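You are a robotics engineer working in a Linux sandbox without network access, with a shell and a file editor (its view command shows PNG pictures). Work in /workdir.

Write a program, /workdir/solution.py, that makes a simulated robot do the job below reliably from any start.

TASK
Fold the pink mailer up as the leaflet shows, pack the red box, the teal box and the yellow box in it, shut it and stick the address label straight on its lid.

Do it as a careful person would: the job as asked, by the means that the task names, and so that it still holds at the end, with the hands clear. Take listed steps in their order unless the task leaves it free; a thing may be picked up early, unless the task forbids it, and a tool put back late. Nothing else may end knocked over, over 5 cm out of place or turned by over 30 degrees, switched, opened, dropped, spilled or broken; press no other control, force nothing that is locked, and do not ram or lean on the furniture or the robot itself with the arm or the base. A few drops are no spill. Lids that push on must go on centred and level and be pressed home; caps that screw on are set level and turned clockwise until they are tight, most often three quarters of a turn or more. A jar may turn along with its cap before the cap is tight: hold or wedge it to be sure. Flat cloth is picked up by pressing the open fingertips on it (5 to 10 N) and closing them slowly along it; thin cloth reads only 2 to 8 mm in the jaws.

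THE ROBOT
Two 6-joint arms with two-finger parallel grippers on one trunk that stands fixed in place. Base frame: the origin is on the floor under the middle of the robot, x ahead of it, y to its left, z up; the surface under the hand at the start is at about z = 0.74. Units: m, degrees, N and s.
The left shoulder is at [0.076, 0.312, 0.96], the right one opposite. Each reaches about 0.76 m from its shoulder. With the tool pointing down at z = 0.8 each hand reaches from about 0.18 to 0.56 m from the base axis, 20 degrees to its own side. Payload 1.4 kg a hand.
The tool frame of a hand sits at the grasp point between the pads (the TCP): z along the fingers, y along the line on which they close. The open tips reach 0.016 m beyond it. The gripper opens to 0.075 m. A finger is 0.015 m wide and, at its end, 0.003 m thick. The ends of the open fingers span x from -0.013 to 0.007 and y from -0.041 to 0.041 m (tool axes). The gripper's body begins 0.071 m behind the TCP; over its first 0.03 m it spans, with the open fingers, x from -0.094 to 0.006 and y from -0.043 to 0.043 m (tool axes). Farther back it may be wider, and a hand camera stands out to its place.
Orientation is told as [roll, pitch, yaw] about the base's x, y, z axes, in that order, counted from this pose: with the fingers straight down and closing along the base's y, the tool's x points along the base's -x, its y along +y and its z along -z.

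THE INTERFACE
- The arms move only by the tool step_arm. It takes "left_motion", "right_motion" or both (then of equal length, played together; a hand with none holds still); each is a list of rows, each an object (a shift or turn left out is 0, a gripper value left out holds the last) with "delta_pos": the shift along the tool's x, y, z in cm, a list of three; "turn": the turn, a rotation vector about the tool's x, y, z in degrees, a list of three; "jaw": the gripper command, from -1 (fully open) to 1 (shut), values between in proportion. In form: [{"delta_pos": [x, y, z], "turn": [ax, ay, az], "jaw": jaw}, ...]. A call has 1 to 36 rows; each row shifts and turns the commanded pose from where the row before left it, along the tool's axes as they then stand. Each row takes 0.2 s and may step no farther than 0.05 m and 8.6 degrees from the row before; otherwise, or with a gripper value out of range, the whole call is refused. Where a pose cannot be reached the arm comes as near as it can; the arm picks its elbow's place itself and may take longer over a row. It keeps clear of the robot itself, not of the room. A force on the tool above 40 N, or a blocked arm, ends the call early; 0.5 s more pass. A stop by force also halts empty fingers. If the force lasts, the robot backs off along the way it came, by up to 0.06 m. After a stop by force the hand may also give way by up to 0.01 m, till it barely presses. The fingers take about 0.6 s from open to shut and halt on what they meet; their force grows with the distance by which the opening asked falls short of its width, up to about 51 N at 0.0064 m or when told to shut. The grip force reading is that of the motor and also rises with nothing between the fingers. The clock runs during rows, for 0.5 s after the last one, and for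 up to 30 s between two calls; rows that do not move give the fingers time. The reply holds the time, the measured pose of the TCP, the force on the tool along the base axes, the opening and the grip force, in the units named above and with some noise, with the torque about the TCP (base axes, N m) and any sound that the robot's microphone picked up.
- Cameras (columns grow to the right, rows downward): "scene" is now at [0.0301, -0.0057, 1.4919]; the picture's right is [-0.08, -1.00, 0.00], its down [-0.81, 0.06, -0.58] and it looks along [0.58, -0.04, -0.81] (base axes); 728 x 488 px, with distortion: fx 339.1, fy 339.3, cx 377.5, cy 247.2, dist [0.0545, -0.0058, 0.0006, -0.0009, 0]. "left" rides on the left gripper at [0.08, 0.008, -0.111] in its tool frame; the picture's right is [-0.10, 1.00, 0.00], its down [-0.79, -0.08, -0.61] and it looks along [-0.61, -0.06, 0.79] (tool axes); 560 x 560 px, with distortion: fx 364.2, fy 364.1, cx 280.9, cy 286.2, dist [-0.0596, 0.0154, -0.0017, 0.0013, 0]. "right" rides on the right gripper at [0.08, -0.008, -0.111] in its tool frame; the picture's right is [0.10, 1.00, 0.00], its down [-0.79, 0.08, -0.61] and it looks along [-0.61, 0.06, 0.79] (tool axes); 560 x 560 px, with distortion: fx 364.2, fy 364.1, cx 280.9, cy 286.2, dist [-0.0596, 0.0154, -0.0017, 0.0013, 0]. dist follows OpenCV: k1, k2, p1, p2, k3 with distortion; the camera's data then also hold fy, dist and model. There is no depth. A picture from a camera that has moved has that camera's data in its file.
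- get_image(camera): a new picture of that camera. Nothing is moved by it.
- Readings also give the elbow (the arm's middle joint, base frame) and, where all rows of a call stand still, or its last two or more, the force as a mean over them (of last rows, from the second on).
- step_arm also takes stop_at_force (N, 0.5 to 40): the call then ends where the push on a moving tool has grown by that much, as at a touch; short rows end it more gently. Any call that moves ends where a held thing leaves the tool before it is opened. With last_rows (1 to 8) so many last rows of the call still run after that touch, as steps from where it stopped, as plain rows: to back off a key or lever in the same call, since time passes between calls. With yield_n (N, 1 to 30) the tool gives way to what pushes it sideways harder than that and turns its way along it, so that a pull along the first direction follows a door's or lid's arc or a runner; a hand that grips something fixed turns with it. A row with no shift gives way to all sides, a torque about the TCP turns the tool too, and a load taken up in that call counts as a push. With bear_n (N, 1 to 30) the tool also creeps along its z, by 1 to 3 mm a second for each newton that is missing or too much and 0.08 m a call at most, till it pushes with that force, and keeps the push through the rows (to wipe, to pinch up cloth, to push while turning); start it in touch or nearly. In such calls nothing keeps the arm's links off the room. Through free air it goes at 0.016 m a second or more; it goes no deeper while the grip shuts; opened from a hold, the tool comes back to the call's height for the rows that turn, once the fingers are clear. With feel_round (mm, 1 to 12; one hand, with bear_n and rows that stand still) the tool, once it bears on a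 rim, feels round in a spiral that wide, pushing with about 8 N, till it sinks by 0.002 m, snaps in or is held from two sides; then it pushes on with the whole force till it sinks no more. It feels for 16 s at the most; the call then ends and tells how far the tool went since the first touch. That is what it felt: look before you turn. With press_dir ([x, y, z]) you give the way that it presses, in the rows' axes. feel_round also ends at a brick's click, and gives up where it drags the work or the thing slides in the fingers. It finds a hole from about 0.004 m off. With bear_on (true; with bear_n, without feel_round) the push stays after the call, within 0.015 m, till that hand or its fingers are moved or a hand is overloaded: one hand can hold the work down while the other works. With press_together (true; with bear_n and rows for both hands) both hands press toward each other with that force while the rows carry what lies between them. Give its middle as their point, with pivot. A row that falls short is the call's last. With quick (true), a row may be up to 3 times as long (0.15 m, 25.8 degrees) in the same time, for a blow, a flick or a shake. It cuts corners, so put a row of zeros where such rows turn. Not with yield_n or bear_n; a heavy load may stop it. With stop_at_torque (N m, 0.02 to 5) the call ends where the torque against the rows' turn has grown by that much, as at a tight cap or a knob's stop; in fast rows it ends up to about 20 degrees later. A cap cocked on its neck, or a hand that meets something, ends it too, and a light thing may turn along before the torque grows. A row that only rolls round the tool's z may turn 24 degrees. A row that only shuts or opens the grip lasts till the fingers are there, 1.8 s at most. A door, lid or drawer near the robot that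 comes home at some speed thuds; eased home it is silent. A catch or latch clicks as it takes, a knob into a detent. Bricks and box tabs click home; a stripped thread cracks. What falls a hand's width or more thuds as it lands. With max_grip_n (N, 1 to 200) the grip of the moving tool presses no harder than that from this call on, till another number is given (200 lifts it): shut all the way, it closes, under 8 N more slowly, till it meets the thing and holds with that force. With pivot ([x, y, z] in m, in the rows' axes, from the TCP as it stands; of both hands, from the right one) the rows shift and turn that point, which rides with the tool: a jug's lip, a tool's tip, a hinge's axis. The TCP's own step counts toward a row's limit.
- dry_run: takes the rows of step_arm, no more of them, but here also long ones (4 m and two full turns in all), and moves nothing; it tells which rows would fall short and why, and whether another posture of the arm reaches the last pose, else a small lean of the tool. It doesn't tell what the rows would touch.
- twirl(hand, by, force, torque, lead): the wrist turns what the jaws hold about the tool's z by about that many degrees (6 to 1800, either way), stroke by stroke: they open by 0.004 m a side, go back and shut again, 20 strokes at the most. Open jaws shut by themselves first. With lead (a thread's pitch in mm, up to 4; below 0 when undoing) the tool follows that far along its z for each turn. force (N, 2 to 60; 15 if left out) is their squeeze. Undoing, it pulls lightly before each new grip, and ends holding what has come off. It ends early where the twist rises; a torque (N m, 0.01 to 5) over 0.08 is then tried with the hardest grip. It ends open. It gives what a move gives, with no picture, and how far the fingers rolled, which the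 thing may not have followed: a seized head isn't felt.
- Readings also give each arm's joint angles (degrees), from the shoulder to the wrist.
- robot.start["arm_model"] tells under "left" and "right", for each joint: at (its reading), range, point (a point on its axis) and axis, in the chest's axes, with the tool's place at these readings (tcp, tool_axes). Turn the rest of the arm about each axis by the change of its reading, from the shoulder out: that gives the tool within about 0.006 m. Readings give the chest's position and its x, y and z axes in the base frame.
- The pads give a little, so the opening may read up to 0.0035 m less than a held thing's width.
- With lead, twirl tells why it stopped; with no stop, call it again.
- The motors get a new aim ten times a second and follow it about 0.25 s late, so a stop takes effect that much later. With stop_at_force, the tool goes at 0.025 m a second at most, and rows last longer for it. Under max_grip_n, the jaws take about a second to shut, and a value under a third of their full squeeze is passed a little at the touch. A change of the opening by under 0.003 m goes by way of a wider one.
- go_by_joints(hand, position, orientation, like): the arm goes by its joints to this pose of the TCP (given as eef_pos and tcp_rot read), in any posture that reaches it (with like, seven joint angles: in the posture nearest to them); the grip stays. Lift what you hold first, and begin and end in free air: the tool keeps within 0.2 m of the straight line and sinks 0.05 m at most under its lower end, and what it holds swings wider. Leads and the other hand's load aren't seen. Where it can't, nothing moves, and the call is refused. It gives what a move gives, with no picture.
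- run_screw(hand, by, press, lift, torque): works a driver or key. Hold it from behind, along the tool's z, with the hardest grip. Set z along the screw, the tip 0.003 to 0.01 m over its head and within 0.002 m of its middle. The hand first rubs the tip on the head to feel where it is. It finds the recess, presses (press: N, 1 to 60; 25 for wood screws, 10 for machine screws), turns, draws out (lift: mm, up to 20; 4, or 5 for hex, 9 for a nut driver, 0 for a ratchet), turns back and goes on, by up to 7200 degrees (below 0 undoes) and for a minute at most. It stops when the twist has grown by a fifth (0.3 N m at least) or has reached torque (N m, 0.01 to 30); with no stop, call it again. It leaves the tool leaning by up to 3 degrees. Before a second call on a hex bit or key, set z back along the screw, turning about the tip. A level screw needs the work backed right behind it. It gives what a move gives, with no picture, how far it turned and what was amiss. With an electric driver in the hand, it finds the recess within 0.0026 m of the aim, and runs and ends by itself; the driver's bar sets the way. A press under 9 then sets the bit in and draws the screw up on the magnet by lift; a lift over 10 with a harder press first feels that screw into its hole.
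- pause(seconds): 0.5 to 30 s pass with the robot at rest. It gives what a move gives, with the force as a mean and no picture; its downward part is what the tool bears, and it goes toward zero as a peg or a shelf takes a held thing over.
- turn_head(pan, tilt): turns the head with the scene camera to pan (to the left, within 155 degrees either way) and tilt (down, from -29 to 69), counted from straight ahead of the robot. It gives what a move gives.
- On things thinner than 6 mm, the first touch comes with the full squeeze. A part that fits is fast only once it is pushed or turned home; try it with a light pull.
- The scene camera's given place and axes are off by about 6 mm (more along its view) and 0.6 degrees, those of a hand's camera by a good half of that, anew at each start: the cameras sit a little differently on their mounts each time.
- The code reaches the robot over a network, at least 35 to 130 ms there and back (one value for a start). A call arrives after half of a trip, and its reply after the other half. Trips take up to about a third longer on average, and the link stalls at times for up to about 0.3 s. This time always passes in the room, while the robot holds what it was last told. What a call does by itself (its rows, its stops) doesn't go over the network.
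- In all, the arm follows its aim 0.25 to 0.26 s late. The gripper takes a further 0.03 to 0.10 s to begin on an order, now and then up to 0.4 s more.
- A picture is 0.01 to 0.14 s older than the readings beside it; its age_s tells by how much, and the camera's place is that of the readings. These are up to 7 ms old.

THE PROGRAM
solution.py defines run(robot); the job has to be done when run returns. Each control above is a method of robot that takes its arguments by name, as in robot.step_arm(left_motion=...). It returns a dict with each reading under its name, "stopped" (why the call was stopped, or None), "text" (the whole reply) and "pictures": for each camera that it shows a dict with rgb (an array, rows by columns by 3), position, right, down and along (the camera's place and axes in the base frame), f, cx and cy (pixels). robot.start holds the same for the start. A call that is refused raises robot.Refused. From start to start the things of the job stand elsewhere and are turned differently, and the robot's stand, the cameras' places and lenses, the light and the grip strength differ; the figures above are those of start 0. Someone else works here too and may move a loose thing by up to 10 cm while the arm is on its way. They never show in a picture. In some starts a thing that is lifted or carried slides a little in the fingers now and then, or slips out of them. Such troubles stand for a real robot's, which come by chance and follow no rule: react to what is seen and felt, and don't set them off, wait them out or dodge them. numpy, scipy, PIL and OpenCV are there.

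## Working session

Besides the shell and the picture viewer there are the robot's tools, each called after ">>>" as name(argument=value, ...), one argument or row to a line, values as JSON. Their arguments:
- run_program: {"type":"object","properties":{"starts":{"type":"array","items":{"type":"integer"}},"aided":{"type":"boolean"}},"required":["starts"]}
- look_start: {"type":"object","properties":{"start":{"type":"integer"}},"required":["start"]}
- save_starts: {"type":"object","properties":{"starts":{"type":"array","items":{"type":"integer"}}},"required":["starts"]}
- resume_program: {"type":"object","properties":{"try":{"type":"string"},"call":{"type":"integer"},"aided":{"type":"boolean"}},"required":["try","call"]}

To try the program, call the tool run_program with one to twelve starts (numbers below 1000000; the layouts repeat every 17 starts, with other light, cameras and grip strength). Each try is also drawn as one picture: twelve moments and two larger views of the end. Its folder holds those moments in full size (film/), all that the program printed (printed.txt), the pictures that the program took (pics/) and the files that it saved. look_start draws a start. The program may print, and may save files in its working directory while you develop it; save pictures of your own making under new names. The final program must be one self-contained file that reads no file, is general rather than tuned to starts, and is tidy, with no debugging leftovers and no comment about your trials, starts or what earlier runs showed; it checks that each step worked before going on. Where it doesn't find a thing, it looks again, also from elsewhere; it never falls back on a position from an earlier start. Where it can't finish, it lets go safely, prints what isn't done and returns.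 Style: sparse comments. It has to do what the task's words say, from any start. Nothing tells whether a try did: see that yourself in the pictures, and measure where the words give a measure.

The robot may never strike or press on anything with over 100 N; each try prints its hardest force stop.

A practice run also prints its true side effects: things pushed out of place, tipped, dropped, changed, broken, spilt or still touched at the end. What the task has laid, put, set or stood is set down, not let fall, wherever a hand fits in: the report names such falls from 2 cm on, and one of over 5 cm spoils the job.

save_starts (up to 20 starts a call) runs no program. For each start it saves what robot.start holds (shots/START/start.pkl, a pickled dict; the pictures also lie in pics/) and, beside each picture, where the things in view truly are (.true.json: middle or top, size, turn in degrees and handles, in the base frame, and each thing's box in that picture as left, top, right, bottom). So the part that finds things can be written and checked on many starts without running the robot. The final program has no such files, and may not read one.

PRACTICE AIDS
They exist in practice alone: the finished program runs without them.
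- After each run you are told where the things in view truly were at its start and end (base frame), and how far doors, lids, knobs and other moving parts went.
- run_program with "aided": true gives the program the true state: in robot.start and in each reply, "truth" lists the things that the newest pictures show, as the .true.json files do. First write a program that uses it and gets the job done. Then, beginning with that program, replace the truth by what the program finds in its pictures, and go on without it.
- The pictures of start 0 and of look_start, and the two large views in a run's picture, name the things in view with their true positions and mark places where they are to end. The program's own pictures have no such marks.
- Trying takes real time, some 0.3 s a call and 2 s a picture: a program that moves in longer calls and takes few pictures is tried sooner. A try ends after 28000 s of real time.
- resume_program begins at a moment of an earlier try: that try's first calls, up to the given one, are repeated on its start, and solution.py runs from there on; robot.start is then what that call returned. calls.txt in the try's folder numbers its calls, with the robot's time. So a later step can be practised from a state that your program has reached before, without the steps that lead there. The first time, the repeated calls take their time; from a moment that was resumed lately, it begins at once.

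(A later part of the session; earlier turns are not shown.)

```bash
cd /workdir && cat src/a_kin.py src/b_model.py src/c_vis.py
```

```text
from itertools import product, zip_longest

import cv2
import numpy as np
from scipy.optimize import least_squares
from scipy.spatial.transform import Rotation as Rot

TABLE = 0.74
X, Y, Z = np.eye(3)
DOWN = np.diag([-1.0, 1.0, -1.0])
TIP = np.array([0.0, 0.0, 0.016])
WRIST = np.array([0.044, 0.0, 0.1662])
UPPER, FORE, KNEE, LINK = 0.264, np.hypot(0.245, 0.06), np.arctan2(0.06, 0.245), 0.0741
LOW = np.array([-148, -88, 2, -88, 2, -118.0])
HIGH = np.array([173, 118, 175, 88, 178, 118.0])
STIFF = np.array([80, 80, 80, 10, 10, 10.0])
LAG = np.array([0.23, 0.85, 0.6, 0.52, 0.53, 0.47])
# errors of an arm: joint zeros, shift, sag, tilt of its foot, shift and turn of its camera
ARM_ERROR = np.array([2.5] * 6 + [0.02] * 3 + [0.6] * 3 + [0.6] * 2 + [0.004] * 3 + [0.4] * 3)


class Trouble(Exception):
    pass


class Stop(Trouble):
    pass


def turn(axis, deg=1.0):
    return cv2.Rodrigues(np.array(axis, float) * np.radians(deg))[0]


def turn_of(R):
    return Rot.from_matrix(R).as_rotvec(degrees=True)


def unit(deg):
    a = np.radians(deg)
    return np.stack([np.cos(a), np.sin(a), 0 * a], -1)


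def bearing(v):
    return np.degrees(np.arctan2(v[..., 1], v[..., 0]))


def dot(a, b):
    return (a * b).sum(-1)


def wrap(deg):
    return (deg + 180) % 360 - 180


def norm(v):
    return np.linalg.norm(v, axis=-1)


def tool(heading, lean_x=0.0, lean_y=0.0, nod=0.0):
    """Fingers down, heel towards `heading`; the wrist leans towards x and y, and by `nod` to the camera's side."""
    return turn([-lean_y, lean_x, 0]) @ turn(Z, heading) @ DOWN @ turn(Y, -nod)


def shoulder(side):
    return np.array([0.06, 0.3 * side, 0.96])


def chain(side, q):
    """Pose of the TCP and the places of the joints (side: 1 left, -1 right)."""
    a, b, c, d, e, f = np.radians(q)
    u = unit(-side * q[0])
    n = np.array([-u[1], u[0], 0.0])
    fore = b + c - np.pi / 2
    pitch = fore + d
    joints = [shoulder(side) + 0.02 * u]
    for length, slope in ((UPPER, b - np.pi / 2), (FORE, fore - KNEE), (LINK, pitch)):
        joints.append(joints[-1] + length * (np.cos(slope) * u - np.sin(slope) * Z))
    back = -np.sin(pitch) * u - np.cos(pitch) * Z
    z = np.sin(e) * (np.cos(pitch) * u - np.sin(pitch) * Z) - side * np.cos(e) * n
    x = np.cos(f) * back - side * np.sin(f) * np.cross(z, back)
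    R = np.array([x, np.cross(z, x), z]).T
    return joints[3] + R @ WRIST, R, np.array(joints)


def solve(side, p, R):
    """Joint angles for poses of the TCP, and the mm by which the arm could stretch farther."""
    w = p - R @ WRIST - shoulder(side)
    a = bearing(w)
    u = unit(a)
    x, z = R[..., 0], R[..., 2]
    swing = np.arcsin(np.clip(dot(z, unit(a + 90)), -1, 1))
    pitch = np.arctan2(-z[..., 2], dot(z, u))
    r, h = dot(w, u) - 0.02 - LINK * np.cos(pitch), w[..., 2] + LINK * np.sin(pitch)
    d = np.hypot(r, h)
    b = np.pi / 2 - np.arctan2(h, r) - np.arccos(np.clip((UPPER ** 2 + d * d - FORE ** 2) / (2 * UPPER * d), -1, 1))
    fore = KNEE - np.arctan2(h - UPPER * np.cos(b), r - UPPER * np.sin(b))
    back = -np.sin(pitch)[..., None] * u - np.cos(pitch)[..., None] * Z
    roll = np.arctan2(dot(x, np.cross(z, back)), dot(x, back))
    q = np.stack([np.radians(-side * a), b, np.pi / 2 + fore - b, pitch - fore, np.pi / 2 + side * swing, -side * roll], -1)
    return np.degrees(q), (UPPER + FORE - 0.012 - d) * 1000


def sag(side, q, error):
    joints = chain(side, q)[2]
    return error[:6] + np.r_[0, error[9:12] * ((joints[3] - joints[:3]) @ unit(-side * q[0])) / 0.3, 0, 0]


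def true_pose(side, q, error):
    p, R, _ = chain(side, q + sag(side, q, error))
    tilt = turn([*error[12:14], 0])
    return shoulder(side) + tilt @ (p - shoulder(side)) + error[6:9], tilt @ R


def true_joints(side, p, R, error):
    tilt = turn([*error[12:14], 0]).T
    q = solve(side, shoulder(side) + tilt @ (p - error[6:9] - shoulder(side)), tilt @ R)[0]
    return q - sag(side, q, error)


def corners(xs, ys, zs):
    return np.array([[x, y, z] for x in xs for y in ys for z in zs], float)


def rod(a, b, r):
    return np.vstack([p + r * np.vstack([np.eye(3), -np.eye(3), corners(*[(-0.58, 0.58)] * 3)]) for p in (a, b)])


def hand_parts(width):
    """Convex pieces in the tool frame: finger ends, finger roots, body, then motor and camera."""
    profile = [(0.0, 0.007, 0.0025), (0.026, 0.028, 0.006), (0.045, 0.052, 0.014), (0.064, 0.094, 0.022), (0.087, 0.094, 0.022)]
    parts = [np.vstack([corners((-x, 0.007), (s * width / 2, s * (width / 2 + t)), (0.016 - h,)) for h, x, t in piece])
             for piece in (profile[:2], profile[1:3], profile[2:]) for s in (1, -1)]
    return parts + [corners((-0.094, 0.006), (-0.043, 0.043), (-0.071, -0.101)),
                    rod([-0.044, 0, -0.11], [-0.044, 0, -0.17], 0.032),
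                    rod([0.087, 0, -0.12], [0.087, 0, -0.122], 0.02), rod([0.08, 0, -0.125], [-0.02, 0, -0.125], 0.007)]


def rect(u0, u1, v0, v1):
    return [(u0, v0), (u1, v0), (u1, v1), (u0, v1)]


def mirrored(half):
    return half + [(u, -v) for u, v in half[::-1]]


def blank():
    """name: parent, a point of the crease, its direction, outline; mm, u towards the lid, v to the left."""
    panels = {
        'base': (None, (0, 0), (0, 1), rect(-56, 56, -90.7, 90.7)),
        'front': ('base', (-56, 0), (0, 1), mirrored([(-56, 88.5), (-117.5, 88.5), (-117.5, 10), (-110, 7), (-107, 1)])),
        'back': ('base', (56, 0), (0, -1), rect(56, 118, -88.5, 88.5)),
        'lid': ('back', (118, 0), (0, -1), rect(118, 227.3, -82.7, 82.7)),
        'flap': ('lid', (227.3, 0), (0, -1), mirrored([(227.3, 78), (265, 78), (274, 75.5), (281, 69), (283.5, 60)]))}
    ear = [(57.5, 88.5), (115.5, 88.5), (115.5, 108), (111, 120), (100, 138.6), (57.5, 138.6)]
    wing = [(120, 82.7), (222, 82.7), (203, 136), (165, 136), (149, 126), (136, 113.5), (124.5, 99)]
    for n, s in (('L', 1), ('R', -1)):
        for name, parent, v, shape in (
                ('front ear', 'front', 88.5, [(-u, v) for u, v in ear]), ('back ear', 'back', 88.5, ear),
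                ('outer', 'base', 90.7, rect(-57, 57, 90.7, 152.3)), ('top', n + 'outer', 152.3, rect(-54, 54, 152.3, 157)),
                ('inner', n + 'top', 157, [(-53.6, 157), (53.6, 157), (50.8, 217), (-50.8, 217)]), ('wing', 'lid', 82.7, wing)):
            panels[n + name] = (parent, (0, s * v), (s, 0), [(u, s * w) for u, w in shape])
    return panels


PANELS = blank()
NAMES = list(PANELS)


def rim_samples():
    out = []
    for i, (_, _, _, shape) in enumerate(PANELS.values()):
        shape = np.array(shape, float)
        for a, b in zip(shape, np.roll(shape, -1, 0)):
            n = int(norm(b - a) / 5)
            out += [[i, *(a + (b - a) * (k + 0.5) / n), 0, *((b - a) / norm(b - a)), 0] for k in range(n)]
    out = np.array(out)
    return out[:, 0].astype(int), out[:, 1:4] / 1000, out[:, 4:]


RIM_PANEL, RIM, RIM_DIR = rim_samples()


def frames(state):
    """Pose of each panel; state holds x, y, a (the way to the lid) and the angles of the creases."""
    out = {'base': (turn(Z, state['a']), np.array([state['x'], state['y'], TABLE + 0.0008]))}
    for name in NAMES[1:]:
        parent, at, axis, _ = PANELS[name]
        R, t = out[parent]
        if state.get(name):
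            Q, at = turn([*axis, 0], state[name]), np.array([*at, 0]) / 1000
            R, t = R @ Q, t + R @ (at - Q @ at)
        out[name] = (R, t)
    return out


def outlines(state):
    return [np.array(PANELS[name][3]) / 1000 @ R[:, :2].T + t for name, (R, t) in frames(state).items()]


def rim(state):
    R, t = (np.array(x)[RIM_PANEL] for x in zip(*frames(state).values()))
    return np.einsum('nij,nj->ni', R, RIM) + t, np.einsum('nij,nj->ni', R, RIM_DIR)


class View:
    """A picture with the pose of its camera. An error e shifts that by e[:3] and turns it by e[3:]."""

    def __init__(self, pic):
        self.rgb = pic['rgb']
        self.K = np.array([[pic['f'], 0, pic['cx']], [0, pic.get('fy', pic['f']), pic['cy']], [0, 0, 1.0]])
        self.D = np.array(pic.get('dist', [0] * 5), float)
        self.R = Rot.from_matrix(np.array([pic['right'], pic['down'], pic['along']], float).T).as_matrix()
        self.p = np.array(pic['position'], float)
        self.pivot = np.zeros(3)
        self.log = np.log(cv2.GaussianBlur(self.rgb.astype(np.float32), (0, 0), 0.7) + 3)
        self.red = self.log[..., 0] - self.log[..., 1]
        self.hidden = np.zeros(self.red.shape, np.uint8)

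    def moved(self, e):
        if e is None:
            return self.p, self.R
        Q = turn(e[3:])
        return self.p + self.pivot - Q @ self.pivot + e[:3], Q @ self.R

    def project(self, P, e=None):
        p, R = self.moved(e)
        C = (np.reshape(P, (-1, 3)) - p) @ R
        x, y = (C[:, :2] / np.maximum(C[:, 2:], 0.01)).T
        r = np.minimum(x * x + y * y, 2.2)
        k1, k2, p1, p2, k3 = self.D
        bent = np.c_[x * k + 2 * p1 * x * y + p2 * (r + 2 * x * x), y * k + p1 * (r + 2 * y * y) + 2 * p2 * x * y]
        return (bent * self.K[[0, 1], [0, 1]] + self.K[:2, 2]).reshape(np.shape(P)[:-1] + (2,))

    def onto(self, uv, z):
        flat = cv2.undistortPoints(np.array(uv, float).reshape(-1, 1, 2), self.K, self.D).reshape(-1, 2)
        rays = np.c_[flat, np.ones(len(flat))] @ self.R.T
        return self.p + rays * ((z - self.p[2]) / rays[:, 2])[:, None]

    @staticmethod
    def sample(img, uv):
        uv = np.asarray(uv, np.float32)
        grid = uv[:, None] if uv.ndim == 2 else uv
        out = cv2.remap(img, grid[..., 0], grid[..., 1], cv2.INTER_LINEAR, borderMode=cv2.BORDER_REPLICATE)
        return out.reshape(uv.shape[:-1] + img.shape[2:])

    def open_at(self, uv):
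        h, w = self.red.shape
        return (uv > 2).all(-1) & (uv < [w - 3, h - 3]).all(-1) & (self.sample(self.hidden, uv) == 0)

    def fill(self, polygons, e=None):
        mask = np.zeros(self.red.shape, np.uint8)
        for P in polygons:
            P = np.linspace(P, np.roll(P, -1, 0), 5, endpoint=False).transpose(1, 0, 2).reshape(-1, 3)
            cv2.fillPoly(mask, [np.round(np.clip(self.project(P, e), -4000, 4000) * 8).astype(np.int32)], 255, shift=3)
        return mask

    def hide(self, parts):
        for P in parts:
            P = P[(P - self.p) @ self.R[:, 2] > 0.02]
            if len(P) > 2:
                cv2.fillConvexPoly(self.hidden, cv2.convexHull(np.clip(self.project(P), -4000, 4000).astype(np.int32)), 255)
        self.hidden = cv2.dilate(self.hidden, np.ones((7, 7), np.uint8))


def silhouette(view, state, e=None):
    """Rim points of the mailer that should stand out against the room: index, pixel, outward normal."""
    P, along = rim(state)
    uv = view.project(P, e)
    n = (view.project(P + along * 0.001, e) - uv)[:, ::-1] * [1, -1]
    n /= norm(n)[:, None] + 1e-9
    mask = view.fill(outlines(state), e)
    ahead, behind = (np.max([view.sample(mask, uv + n * s * k) for k in (2.5, 5)], 0) > 127 for s in (1, -1))
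    n[ahead] *= -1
    i = np.flatnonzero((ahead != behind) & view.open_at(uv) & ((P - view.p) @ view.R[:, 2] > 0.03))
    return i, uv[i], n[i]


def find_edges(view, uv, n, reach):
    """How far along n the picture goes from pink to something bright that is not pink."""
    t = np.arange(-reach - 3, reach + 4.0)
    line = uv[:, None] + n[:, None] * t[:, None]
    red, light, seen = view.sample(view.red, line), view.sample(view.log[..., 0], line), view.open_at(line)
    slope = red[:, 2:-4] - red[:, 4:-2]
    gain = light[:, 6:] - light[:, :-6]
    least = np.where(light[:, 6:] > np.log(250), 0.06, 0.11)
    ok = (red[:, :-6] - red[:, 6:] > least) & (gain > -0.3) & (gain < 0.9) & seen[:, 6:] & seen[:, :-6]
    score = np.where(ok, slope, 0) * np.exp(-0.8 * (t[3:-3] / reach) ** 2)
    r, k = np.arange(len(uv)), score.argmax(1)
    a, b, c = (slope[r, np.clip(k + d, 0, 2 * reach)] for d in (-1, 0, 1))
    return k - reach + np.clip((a - c) / (2 * np.minimum(a - 2 * b + c, -1e-6)), -0.5, 0.5), score[r, k] > 0.006


class Fit:
    """Fits the values named in `free` (name: how far it may be off) and the camera's error to the silhouette."""

    def __init__(self, view, state, free, camera, reaches=(24, 16, 10, 6, 4)):
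        self.start, self.keys = dict(state), list(free)
        self.scale = np.array(list(free.values()) + [camera[0]] * 3 + [camera[1]] * 3)
        self.state, self.e, self.count, self.share = dict(state), np.zeros(6), 0, 0.0
        x = np.zeros(len(self.scale))
        for reach in reaches:
            i, uv, n = silhouette(view, *self.unpack(x))
            if len(i) < 15:
                return
            d, ok = find_edges(view, uv, n, reach)
            if ok.sum() < 15:
                return
            i, n, goal = i[ok], n[ok], (uv + n * d[:, None])[ok]

            def miss(x):
                state, e = self.unpack(x)
                return ((view.project(rim(state)[0][i], e) - goal) * n).sum(1)
            r = miss(x)
            J = np.array([miss(x + 0.01 * u) - r for u in np.eye(len(x))]).T / 0.01
            step = np.zeros(len(x))
            for part in (0.5, 0.3, 0.2, 0.2):
                soft = max(part * reach, 1.5)
                w = (1 + ((r + J @ step) / soft) ** 2) ** -2 / (1.5 + 0.4 * soft) ** 2
                info = J.T @ (J * w[:, None])
                step = -np.linalg.solve(info + np.eye(len(x)), J.T @ (w * r) + x)
            x = x + step
        self.state, self.e = self.unpack(x)
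        self.info = info / np.outer(self.scale, self.scale)
        self.spread = dict(zip(self.keys, np.sqrt(np.diag(np.linalg.inv(info + np.eye(len(x))))) * self.scale))
        self.edges = i, goal, n, miss(x)
        self.count = (abs(self.edges[3]) < 2).sum()
        self.share = self.count / len(ok)

    def unpack(self, x):
        x = x * self.scale
        return {**self.start, **{k: self.start.get(k, 0) + d for k, d in zip(self.keys, x)}}, x[-6:]


CELL = 0.004
GRID = np.stack(np.meshgrid(np.arange(0.0, 0.9, CELL), np.arange(-0.8, 0.7, CELL), [TABLE], indexing='ij'), -1)[:, :, 0]


def table_colour(view):
    uv = view.project(GRID[70:140, 70:290])
    colours = view.sample(view.log, uv)[view.open_at(uv)]
    bright = colours[colours[:, 1] > np.percentile(colours[:, 1], 90) - 0.25]
    red = bright[:, 0] - bright[:, 1]
    return np.median(bright[red < np.percentile(red, 15) + 0.06], 0)


def locate(view, state, angles, radius):
    """Slides the mailer's silhouette over the pink of a scene picture, to within `radius` of its last place."""
    uv = view.project(GRID)
    r, g, b = np.moveaxis(view.sample(view.log, uv) - table_colour(view), -1, 0)
    pink = (r - g > 0.14) & (r - g < 0.75) & (r > -0.8) & (b - g > -0.12) & (b - g < 0.55 * (r - g) + 0.03)
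    votes = (np.where(pink, 1.0, -0.7) * view.open_at(uv)).astype(np.float32)
    pad = int(radius / CELL)
    votes = cv2.copyMakeBorder(votes, pad, pad, pad, pad, cv2.BORDER_CONSTANT, value=0)
    best = (-np.inf, state)
    for a in angles:
        shape = (view.sample(view.fill(outlines({**state, 'a': a})), uv) / 255).astype(np.float32)
        _, score, _, (j, i) = cv2.minMaxLoc(cv2.matchTemplate(votes, shape, cv2.TM_CCORR))
        if score > best[0]:
            best = (score, {**state, 'x': state['x'] + (i - pad) * CELL, 'y': state['y'] + (j - pad) * CELL, 'a': wrap(a)})
    return best[1]
```

```bash
cd /workdir && cat src/d_rig.py src/e_cal.py
```

```text
OPEN, SHUT = 0.075, 0.0


class Arm:
    """Turns true poses of a point of the hand into rows, allowing for the arm's errors and its joints' friction."""

    def __init__(self, name, reply):
        self.name, self.side = name, 1 if name == 'left' else -1
        self.error, self.lag, self.bias, self.point = np.zeros(20), LAG.copy(), np.zeros(6), TIP
        self.read(reply)
        self.opening = self.width
        self.sync()

    def read(self, reply):
        self.raw = np.array(reply[self.name + '_eef_pos']), Rot.from_euler('xyz', reply[self.name + '_tcp_rot'], degrees=True).as_matrix() @ DOWN
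        self.q = solve(self.side, *self.raw)[0]
        self.width = reply[self.name + '_grip_width']
        self.force = np.array(reply[self.name + '_wrist_force'])

    def sync(self):
        """After a stop the commanded pose is not known, and is inferred from where the arm rests."""
        self.want, self.lead, self.push, self.lost = self.q, np.zeros(6), np.zeros(3), True
        self.sent = chain(self.side, self.q - self.bias)[:2]

    def learn(self):
        if self.lost:
            self.sent = chain(self.side, self.q + self.lead * self.lag - self.bias)[:2]
        else:
            self.bias = np.clip(self.bias + self.q - self.want, -3, 3)
        self.want, self.lost = self.q, False

    def pose(self, q=None):
        p, R = true_pose(self.side, self.q if q is None else q, self.error)
        return p + R @ self.point, R

    def aim(self):
        return self.pose(self.want)

    def room(self, tip, R):
        """Degrees (or mm of stretch) by which the arm stays within its range at these poses of its tip."""
        q, stretch = solve(self.side, tip - R @ TIP - self.error[6:9], R)
        q = q - self.error[:6]
        return np.minimum(np.minimum(q - LOW, HIGH - q).min(-1), stretch + 5)

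    def steps(self, path, speed, spin):
        """path: (place, axes, opening, push in N), None for what stays; gives the same for each row."""
        last, out = (*self.aim(), self.opening, self.push), []
        for point in path:
            p0, R0, w0, f0 = last
            p, R, w, f = last = [old if new is None else new for old, new in zip_longest(last, point)]
            by = turn_of(R0.T @ R)
            n = int(max(1, np.ceil(max(norm(p - p0) / speed, norm(by) / spin, norm((f - f0) * [4, 4, 1]) / 50) / 0.2 - 1e-3)))
            out += [(p0 + (p - p0) * k, R0 @ turn(by, k), w0 + (w - w0) * k, f0 + (f - f0) * k) for k in np.arange(1, n + 1) / n]
        return out

    def give(self, q, push):
        if not push.any():
            return 0
        lever = np.array([self.pose(q + d)[0] for d in 0.1 * np.eye(6)]) - self.pose(q)[0]
        return np.degrees(lever / np.radians(0.1) @ push / STIFF)

    def row(self, p, R, opening, push):
        q = np.clip(true_joints(self.side, p - R @ self.point, R, self.error), LOW + 1, HIGH - 1)
        self.lead = np.clip(self.lead + (q - self.want) / 0.1, -1, 1)
        self.want, self.opening, self.push = q, opening, push
        p, R, _ = chain(self.side, np.clip(q + self.give(q, push) + self.lead * self.lag - self.bias, LOW + 0.5, HIGH - 0.5))
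        p0, R0 = self.sent
        shift, by = R0.T @ (p - p0), turn_of(R0.T @ R)
        k = 1 / max(1, norm(shift) / 0.0495, norm(by) / 8.5)
        self.sent = p0 + R0 @ shift * k, R0 @ turn(by, k)
        return {'delta_pos': (shift * k * 100).tolist(), 'turn': (by * k).tolist(), 'jaw': float(np.clip(1 - 2 * opening / OPEN, -1, 1))}

    def parts(self):
        p, R = true_pose(self.side, self.q, self.error)
        j = chain(self.side, self.q)[2]
        return [P @ R.T + p for P in hand_parts(self.width)] + [rod(j[2], j[3], 0.045), rod(j[1] + 0.05 * Z, j[2], 0.042), rod(j[0], j[1], 0.055)]

    def camera(self, q, mount, error):
        p, R = true_pose(self.side, q, error)
        return p + R @ (mount[0] + error[14:17]), R @ turn(error[17:]) @ mount[1]


class Rig:
    def __init__(self, robot):
        self.robot = robot
        self.left, self.right = self.arms = Arm('left', robot.start), Arm('right', robot.start)
        self.scene_error = np.zeros(6)
        self.mailer = {'x': 0.4, 'y': -0.1, 'a': 0.0}

    def call(self, name, **args):
        reply = getattr(self.robot, name)(**args)
        for arm in self.arms if name != 'get_image' else ():
            arm.read(reply)
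        return reply

    def other(self, arm):
        return self.left if arm is self.right else self.right

    def move(self, paths, speed=0.15, spin=30, wait=0, free=False, point=TIP, **options):
        """paths: arm -> path. With free, the hands end touching nothing, and what they miss their aim by is learnt."""
        for arm in paths:
            arm.point = point
        steps = {arm: arm.steps(path, speed, spin) for arm, path in paths.items()}
        count = max(map(len, steps.values())) + wait
        for first in range(0, count, 36):
            rows = {arm.name + '_motion': [arm.row(*s[min(k, len(s) - 1)]) for k in range(first, min(first + 36, count))] for arm, s in steps.items()}
            reply = self.call('step_arm', **rows, **options)
            text = reply['text']
            cut = [arm for arm in self.arms if arm in steps and reply['stopped'] or f'({arm.name} hand)' in text and reply['stopped']
                   or f'{arm.name} hand out of reach' in text]
            for arm in cut:
                arm.sync()
            if cut:
                raise Stop(reply['stopped'] or 'a pose was out of reach')
        for arm in steps if free else ():
            arm.learn()

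    def view(self, arm=None):
        name = arm.name if arm else 'scene'
        view = View(self.call('get_image', camera=name)['pictures'][name])
        if arm:
            p, R = arm.raw
            view.mount = R.T @ (view.p - p), R.T @ view.R
            view.p, view.R = arm.camera(arm.q, view.mount, arm.error)
            view.pivot = arm.pose()[0] - view.p
            view.hide(arm.parts()[:7] + self.other(arm).parts())
        else:
            view.p, view.R = view.moved(self.scene_error)
            view.hide(self.left.parts() + self.right.parts())
        return view

    def park(self, *arms):
        paths = {}
        for arm in arms:
            arm.point = TIP
            p = arm.aim()[0]
            home = np.array([0.23, 0.33, 0.96] if arm is self.left else [0.2, -0.47, 0.96])
            if norm(p - home) > 0.02:
                paths[arm] = [(np.array([*p[:2], max(p[2], 0.85)]),), (home, tool(-25 if arm is self.right else 0))]
        if paths:
            self.move(paths, speed=0.2, spin=38, free=True)


class Frame:
    """One hand at a point of the mailer. Places are in mm; x is turned by `way`, y is mirrored if `flip` is -1."""

    def __init__(self, rig, arm, u=0, v=0, way=0, flip=1):
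        self.rig, self.arm, self.flip = rig, arm, flip
        self.at, self.way = np.array([u, v, 0]) / 1000, turn(Z, way)
        self.mirror = np.array([1, flip, 1])

    def pose(self, m=None):
        m = m or self.rig.mailer
        Q = turn(Z, m['a'])
        return np.array([m['x'], m['y'], TABLE]) + Q @ self.at, Q @ self.way

    def path(self, points, m=None):
        """points: (x, y, z[, hand, as for tool()[, opening[, push]]]), None for what stays."""
        origin, axes = self.pose(m)
        out = []
        for x, y, z, hand, opening, push in ((*p, None, None, None)[:6] for p in points):
            R = hand and axes @ tool(self.flip * hand[0], hand[1], self.flip * hand[2], *hand[3:])
            out.append((origin + axes @ (self.mirror * [x, y, z]) / 1000, R, opening, push and axes @ (self.mirror * push)))
        return out

    def local(self, p):
        origin, axes = self.pose()
        return (p - origin) @ axes * self.mirror * 1000

    def tip(self):
        return self.local(self.arm.pose()[0])

    def go(self, *points, **options):
        return self.rig.move({self.arm: self.path(points)}, **options)


FLAT = {'x': 0.02, 'y': 0.02, 'a': 5}


def find_blank(rig):
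    view = rig.view()
    fit = Fit(view, locate(view, rig.mailer, range(0, 360, 6), 0.3), FLAT, (0.006, 0.5), (10, 6, 4, 4))
    if fit.share < 0.7 or fit.count < 100:
        raise Trouble('the flat mailer was not found')
    view.p, view.R = view.moved(fit.e)
    rig.mailer, rig.scene_error, rig.table = fit.state, rig.scene_error + fit.e, survey(view, fit.state)


def lookouts(rig, arm, view):
    """Varied poses from which the hand's camera sees much of the blank's outline."""
    chance = np.random.RandomState(0)
    edge = rim(rig.mailer)[0][silhouette(rig.view(), rig.mailer)[0]]
    inward = bearing(edge.mean(0) - shoulder(arm.side))
    out = []
    for heading, back, aside in ((0, 10, 0), (45, 0, 25), (85, 15, 0), (70, 40, -10), (0, 40, 15), (-70, 35, 10), (-85, 5, 0), (-45, 10, -30), (0, 5, -20)):
        R = turn(Z, inward) @ tool(heading, -back, aside)
        best = (40, None)
        for tip in chance.uniform([0.28, -0.2, 0.82], [0.52, 0.2, 0.86], (150, 3)) + [0, rig.mailer['y'], 0]:
            body = np.vstack(hand_parts(0)) @ R.T + tip - R @ TIP
            if body[:, 0].max() > 0.6 or body[:, 0].min() < 0.2 or arm.room(tip, R) < 10 or tip[1] * arm.side < -0.2:
                continue
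            view.p, view.R = tip + R @ (view.mount[0] - TIP), R @ view.mount[1]
            near = edge[((edge - view.p) @ view.R[:, 2] > 0.05) & (norm(edge - view.p) < 0.4)]
            near = near[view.open_at(view.project(near))] if len(near) else near
            if len(near) > 40:
                score = len(near) * np.linalg.svd(near - near.mean(0))[1][1] ** 0.5 * chance.uniform(1, 1.3)
                best = max(best, (score, tip), key=lambda b: b[0])
        if best[1] is not None:
            out.append((best[1], R))
    return out


def fit_arm(arm, seen):
    def misses(x):
        out = [x]
        for q, mount, pivot, p, R, weight in seen:
            mp, mR = arm.camera(q, mount, x * ARM_ERROR)
            r = weight @ np.r_[mp + mR @ pivot - p - R @ pivot, turn_of(mR @ R.T)]
            out.append(r / (1 + r @ r / 25) ** 0.4)
        return np.concatenate(out)
    return least_squares(misses, arm.error / ARM_ERROR, max_nfev=12).x * ARM_ERROR


def calibrate(rig, arm):
    """Finds the arm's errors by looking at the flat blank from several sides."""
    seen, slips = [], []
    for tip, R in lookouts(rig, arm, rig.view(arm)):
        try:
            rig.move({arm: [(tip, R, SHUT)]}, speed=0.18, spin=35)
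        except Stop:
            continue
        slips.append((arm.lead, arm.q - arm.want))
        view = rig.view(arm)
        reaches = (24, 16, 10, 6, 4) if len(seen) > 2 else (64, 48, 36, 24, 16, 10, 6, 4)
        fit = Fit(view, rig.mailer, {}, (0.012, 4) if len(seen) < 3 else (0.006, 1.5), reaches)
        if fit.share > 0.7 and fit.count > 50:
            noise = np.linalg.inv(fit.info + np.diag([1e3] * 3 + [0.01] * 3)) + np.diag([0.0008] * 3 + [0.15] * 3) ** 2
            seen.append((arm.q, view.mount, view.pivot @ view.R, *view.moved(fit.e), np.linalg.inv(np.linalg.cholesky(noise))))
            arm.error = fit_arm(arm, seen)
    if len(seen) < 5:
        raise Trouble(f'the {arm.name} arm could not be calibrated')
    lead, miss = np.array(slips).transpose(1, 0, 2)
    spread = lead - lead.mean(0)
    arm.lag = arm.lag - (spread * miss).sum(0) / ((spread ** 2).sum(0) + 2)
    note('cal', arm.name, len(seen))
    rig.park(arm)
```

```bash
cd /workdir && cat src/f_plan.py src/g_move.py
```

```text
class Table:
    """What stands round the mailer: the table's near edge, and the distance to low, middling and tall things."""

    def __init__(self, near, things):
        self.near = near
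        things = [*things, (0.125, GRID[..., 0] < 0.17)]
        self.maps = [(height, cv2.distanceTransform((~mask).astype(np.uint8), cv2.DIST_L2, 5) * CELL) for height, mask in things]

    def clearance(self, P):
        i, j = (np.clip((P[..., k] - GRID[0, 0, k]) / CELL + 0.5, 0, GRID.shape[k] - 1).astype(int) for k in (0, 1))
        return np.min([np.maximum(away[i, j], P[..., 2] - TABLE - height) for height, away in self.maps], 0)


def morph(mask, how, size):
    return cv2.morphologyEx(mask.astype(np.uint8), how, np.ones((size, size), np.uint8)) > 0


def survey(view, state):
    """Coloured things are low, dark ones middling, and printed ones at the back of the table tall."""
    uv = view.project(GRID)
    mailer = morph(view.fill(outlines(state)), cv2.MORPH_DILATE, 13).astype(np.uint8)
    seen = view.open_at(uv) & (view.sample(mailer, uv) == 0)
    colour = cv2.GaussianBlur(view.sample(view.log, uv), (0, 0), 0.7) - table_colour(view)
    r, g, b = np.moveaxis(colour, -1, 0)
    x = GRID[..., 0]
    strip = (x[:, 0] > 0.15) & (x[:, 0] < 0.33), abs(GRID[0, :, 1] + 0.1) < 0.3
    step = np.where(seen[2:] & seen[:-2], g[2:] - g[:-2], 0)[strip[0][1:-1]][:, strip[1]]
    edges = np.flatnonzero((step > 0.15).mean(1) > 0.2)
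    near = x[strip[0], 0][edges.max()] if len(edges) else 0.19
    seen &= x > near + 0.012
    low = morph(seen & ((np.ptp(colour, axis=-1) > 0.24) | (r + b - 2 * g > 0.13) & (g < -0.5)), cv2.MORPH_OPEN, 3)
    low = morph(low, cv2.MORPH_CLOSE, 7)
    dark = morph(seen & (g < -0.62) & ~low, cv2.MORPH_OPEN, 5)
    lines = view.sample(cv2.morphologyEx(view.log[..., 1], cv2.MORPH_BLACKHAT, np.ones((5, 5), np.uint8)), uv) > 0.07
    lines = morph(lines & seen & (x > 0.6) & ~morph(low | dark, cv2.MORPH_DILATE, 9), cv2.MORPH_CLOSE, 15)
    return Table(near, [(0.04, low), (0.08, dark), (0.3, morph(morph(lines, cv2.MORPH_OPEN, 3), cv2.MORPH_DILATE, 7))])


HOME = {'x': 0, 'y': 0, 'a': 0}
PLACES = corners(np.arange(0.29, 0.48, 0.015), np.arange(-0.32, 0.13, 0.02), np.arange(-120, 121, 10))
HULL = np.vstack([corners((-0.094, -0.045, 0.007), (-0.045, 0, 0.045), (-0.06, -0.1)), corners((-0.028, 0.007), (-0.01, 0.01), (-0.01,)),
                  rod([0.087, 0, -0.12], [-0.044, 0, -0.17], 0.025)[np.r_[0:6, 14:20]]]) - TIP


def place_of(state):
    return np.array([state['x'], state['y'], state['a']])


def spread(P, places):
    """Points of the mailer's frame at each of the places (x, y, a)."""
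    Q = Rot.from_euler('z', places[:, 2:], degrees=True).as_matrix()
    return P @ Q.transpose(0, 2, 1) + (places * [1, 1, 0])[:, None], Q


def standing(rig, places):
    """The mm to spare round the mailer at these places."""
    P = spread(rim({**rig.mailer, **HOME})[0][::3], places)[0]
    base = spread(corners((-0.056, 0.056), (-0.09, 0.09), (0,)), places)[0]
    return np.minimum(rig.table.clearance(P).min(1), base[..., 0].min(1) - rig.table.near + 0.01) * 1000


class Way:
    """A path for one hand, whose margin to the arm's limits and to things nearby can be weighed."""

    def __init__(self, frame, points):
        self.frame, self.points, self.arm = frame, points, frame.arm
        self.tips, self.axes = [], []
        for p, R, *_ in frame.path(points, HOME):
            self.tips.append(p)
            self.axes.append(self.axes[-1] if R is None else R)
        self.tips, self.axes = np.array(self.tips), np.array(self.axes)
        self.wrists = self.tips - self.axes @ (WRIST + TIP)

    def margin(self, places):
        table = self.frame.rig.table
        tips, Q = spread(self.tips, places)
        hull = spread((HULL @ self.axes.transpose(0, 2, 1) + self.tips[:, None]).reshape(-1, 3), places)[0]
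        ledge = np.where(tips[..., 2] < TABLE + 0.003, tips[..., 0] - table.near - 0.02, 1).min(1)
        free = np.min([table.clearance(hull).min(1), table.clearance(tips).min(1) - 0.02, ledge], 0)
        return np.minimum(self.arm.room(tips, Q[:, None] @ self.axes).min(1), free * 700)


def margins(job, places):
    """job: ways for the working hand, then (if any) for the holding hand. Gives the margin of each pair at each place."""
    work = np.array([way.margin(places) for way in job[0]]).T[:, :, None]
    if len(job) == 1:
        return work
    score = np.minimum(work, np.array([way.margin(places) for way in job[1]]).T[:, None])
    left = unit(90 - places[:, 2])
    for (i, a), (j, b) in product(enumerate(job[0]), enumerate(job[1])):
        apart = (a.wrists[:, None] - b.wrists).reshape(-1, 3)
        crossed = (left @ apart.T * a.arm.side).min(1) + 0.05
        score[:, i, j] = np.minimum(score[:, i, j], np.minimum(norm(apart).min() - 0.14, crossed) * 500) if a.arm is not b.arm else -99
    return score


def slide(rig, goal, count=24):
    """Places from here to the goal, the middle of the mailer's bounds moving along the clearest of some arcs."""
    start, t = place_of(rig.mailer), np.linspace(0, 1, count + 1)[:, None]
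    a = start[2] + wrap(goal[2] - start[2]) * t
    turned = spread(rim({**rig.mailer, **HOME})[0], np.c_[0 * t, 0 * t, a])[0]
    middle = (turned.max(1) + turned.min(1))[:, :2] / 2
    line = (start[:2] + middle[0]) * (1 - t) + (goal[:2] + middle[-1]) * t - middle
    arcs = [np.c_[line + 4 * t * (1 - t) * bow, a] for bow in sorted(product((-0.03, 0, 0.03), repeat=2), key=norm)]
    spare = [np.minimum(standing(rig, path)[2:], 12).min() for path in arcs]
    return arcs[np.argmax(spare)], max(spare)


def best_place(rig, jobs, reached=None):
    """A place that suits the first job and, as far as may be, those after it. `reached` rates the way there."""
    places = PLACES[standing(rig, PLACES) > 8]
    if not len(places):
        raise Trouble('there is no room to work on the mailer')
    score = np.minimum(margins(jobs[0], places).max((1, 2)), 14)
    places, score = places[score > score.max() - 4], score[score > score.max() - 4]
    for job in jobs[1:]:
        score = score + 0.4 * np.clip(margins(job, places).max((1, 2)), 0, 12)
    off = places - place_of(rig.mailer)
    score = score + 0.1 * np.minimum(standing(rig, places), 25) - 20 * norm(off[:, :2]) - abs(wrap(off[:, 2])) / 12
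    ranked = np.argsort(-score)[:12]
    paths = [slide(rig, places[k]) for k in ranked]
    return places[ranked[np.argmax([score[k] + min(spare, 6, reached(path) if reached else 6) for k, (path, spare) in zip(ranked, paths)])]]


FREE = (0, 0, 0)


def look(rig, arm=None, **free):
    """Updates the mailer's place and the creases named in `free`; tells whether the picture agreed."""
    free = {**{name: 3 for name in NAMES if rig.mailer.get(name)}, **free}
    view = rig.view(arm)
    camera = (0.001, 0.2) if arm else (0.0005, 0.05)
    fit = Fit(view, rig.mailer, {**FLAT, **free}, camera, (24, 16, 10, 6, 4) if arm else (10, 6, 4, 4))
    if not arm and fit.share < 0.75:
        fit = Fit(view, locate(view, rig.mailer, rig.mailer['a'] + np.arange(-60, 61, 5), 0.2), {**FLAT, **free}, camera, (10, 6, 4, 4))
    note('   look', rig.nview, np.array([(fit.state[k] - rig.mailer[k]) * (1000 if k in 'xy' else 1) for k in 'xya']), *[f'{short(k)}{fit.state.get(k, 0):.0f}' for k in fit.keys[3:]], fit.count, fit.share)
    if fit.share < 0.6 or fit.count < 25:
        return False
    rig.mailer = fit.state
    if not arm:
        rig.table = survey(view, rig.mailer)
    return True


def overlook(rig, **free):
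    rig.park(*rig.arms)
    if not look(rig, **free) and not look(rig, **free):
        raise Trouble('the mailer is out of sight or out of shape')


def reaching(arm, tip):
    """A hand that leans towards its shoulder as far as it must to get there."""
    out = tip - shoulder(arm.side)
    lean = -unit(bearing(out)) * np.interp(norm(out[:2]), [0.3, 0.42, 0.5, 0.58, 0.65], [0, 8, 18, 33, 48])
    return tool(np.clip(bearing(out), -25, 25), *lean[:2])


SPOTS = np.array([(u, v, 0) for u in (-25, 25) for v in (-185, -122, -60, 0, 60, 122, 185)]
                 + [(u, v, 0) for u in (-86, 87, 145, 200, 254) for v in (-50, 0, 50)]) / 1000


def drag(rig, path):
    """Slides the flat blank under two fingertips, as far along the path as one hold reaches."""
    P = spread(SPOTS + TABLE * Z, path)[0]
    R = [np.array([[reaching(arm, p) for p in row] for row in P]) for arm in rig.arms]
    far = [norm((P - shoulder(arm.side))[..., :2]) for arm in rig.arms]
    firm = (P[..., 0] > max(0.26, rig.table.near + 0.03)) & (rig.table.clearance(P + 0.06 * Z) > 0.024)
    ok = [(arm.room(P, axes) > 6) & firm & (r < 0.56) for arm, axes, r in zip(rig.arms, R, far)]
    wrists = [P - axes @ (WRIST + TIP) for axes in R]
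    apart, span = wrists[0][:, :, None] - wrists[1][:, None], norm(SPOTS[:, None] - SPOTS)
    good = np.cumprod(ok[0][:, :, None] & ok[1][:, None] & (norm(apart) > 0.18) & (apart[..., 1] > 0.1) & (span > 0.135), axis=0)
    strain = (good * (np.maximum(far[0] - 0.44, 0)[:, :, None] + np.maximum(far[1] - 0.44, 0)[:, None])).max(0)
    pair = np.unravel_index(np.argmax(good.sum(0) * np.minimum(span, 0.36) - 5 * strain), span.shape)
    n = good[:, pair[0], pair[1]].sum()
    note('drag', SPOTS[pair[0]] * 1000, SPOTS[pair[1]] * 1000, n)
    if n < 2:
        raise Trouble('the hands cannot slide the blank')
    tracks = {arm: (P[:n, i], axes[:n, i]) for arm, axes, i in zip(rig.arms, R, pair)}
    rig.move({arm: [(p[0] + 0.08 * Z, axes[0], SHUT), (p[0] + 0.012 * Z,)] for arm, (p, axes) in tracks.items()}, free=True)
    rig.move({arm: [(p[0],), (None, None, None, -5 * Z)] for arm, (p, axes) in tracks.items()}, speed=0.05)
    every = int(np.clip(0.025 / max(norm(np.diff(p, axis=0)).max() for p, axes in tracks.values()), 1, n - 1))
    paths = {}
    for arm, (p, axes) in tracks.items():
        way = np.gradient(p, axis=0)
        push = 3 * way / (norm(way)[:, None] + 1e-6) - 5 * Z
        paths[arm] = [(None, None, None, push[0])] + [(p[k], axes[k], None, push[k]) for k in (*range(every, n - 1, every), n - 1)]
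    rig.move(paths, speed=0.2, tag='dragged')
    rig.move({arm: [(None, None, None, -2 * Z), (arm.pose()[0] + 0.07 * Z, None, None, 0 * Z)] for arm in rig.arms})
    rig.mailer.update(zip('xya', path[n - 1]))


def lead(m, point, path):
    """Moves the mailer along the path with the hand that holds it at this point."""
    poses = [m.path([point], dict(zip('xya', place)))[0] for place in path]
    every = max(1, int(1 / max(norm(poses[1][0] - poses[0][0]) / 0.025, abs(path[1, 2] - path[0, 2]) / 6, 0.1)))
    m.rig.move({m.arm: poses[every:-1:every] + poses[-1:]}, tag='led')
    m.rig.mailer.update(zip('xya', path[-1]))


def carry(rig, path):
    """Grips the standing front wall and leads the mailer along the path, as far as one grip reaches."""
    ways = [Way(Frame(rig, arm, -58, v, 0, flip), [(0, 0, 100, (90, 0, lean), 0.05), (0, 0, 32)])
            for arm in rig.arms for flip in (1, -1) for v in (-45, 45) for lean in (-25, 0, 15, 30)]
    spare = np.minimum.accumulate(np.array([way.margin(path) for way in ways]), axis=1)
    counts = (spare > 4).sum(1)
    k = np.argmax([n + min(row[n - 1], 15) / 20 - abs(way.points[0][3][2]) / 200 for n, row, way in zip(counts, spare, ways)])
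    m, (above, low), n = ways[k].frame, ways[k].points, counts[k]
    note('carry', m.arm.name, m.at * 1000, m.flip, above, n)
    if n < 3:
        raise Trouble('no hand can take the mailer by its front wall')
    m.go(above, free=True)
    if not look(rig, m.arm):
        return
    m.go((0, 0, 70), low, speed=0.08, free=True)
    m.go((*low, None, SHUT), wait=2)
    lead(m, (0, 0, 34, above[3]), (path + np.linspace(place_of(rig.mailer) - path[0], 0, len(path)))[:n])
    m.go((*low, None, 0.04), low, low, (0, 0, 100))


def arrange(rig, *jobs):
    """Brings the mailer to where the first job can be done, and gives the best ways of doing it."""
    goal = None
    for attempt in range(7):
        here = place_of(rig.mailer)
        score = margins(jobs[0], here[None])[0]
        there = goal is not None and norm(goal[:2] - here[:2]) < 0.012 and abs(wrap(goal[2] - here[2])) < 4
        if score.max() > (9 if attempt < 3 else 4) or there and score.max() > 0:
            best = np.unravel_index(np.argmax(np.minimum(score, 15) + score / 100), score.shape)
            note('   ways', best, score.max())
            return [ways[k] for ways, k in zip(jobs[0], best)]
        goal = best_place(rig, jobs)
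        note('goal', goal * [1000, 1000, 1], score.max(), margins(jobs[0], goal[None]).max(), slide(rig, goal)[1])
        rig.park(*rig.arms)
        (carry if rig.mailer.get('front', 0) > 60 else drag)(rig, slide(rig, goal)[0])
        overlook(rig)
    raise Trouble('the mailer could not be brought within reach')
```

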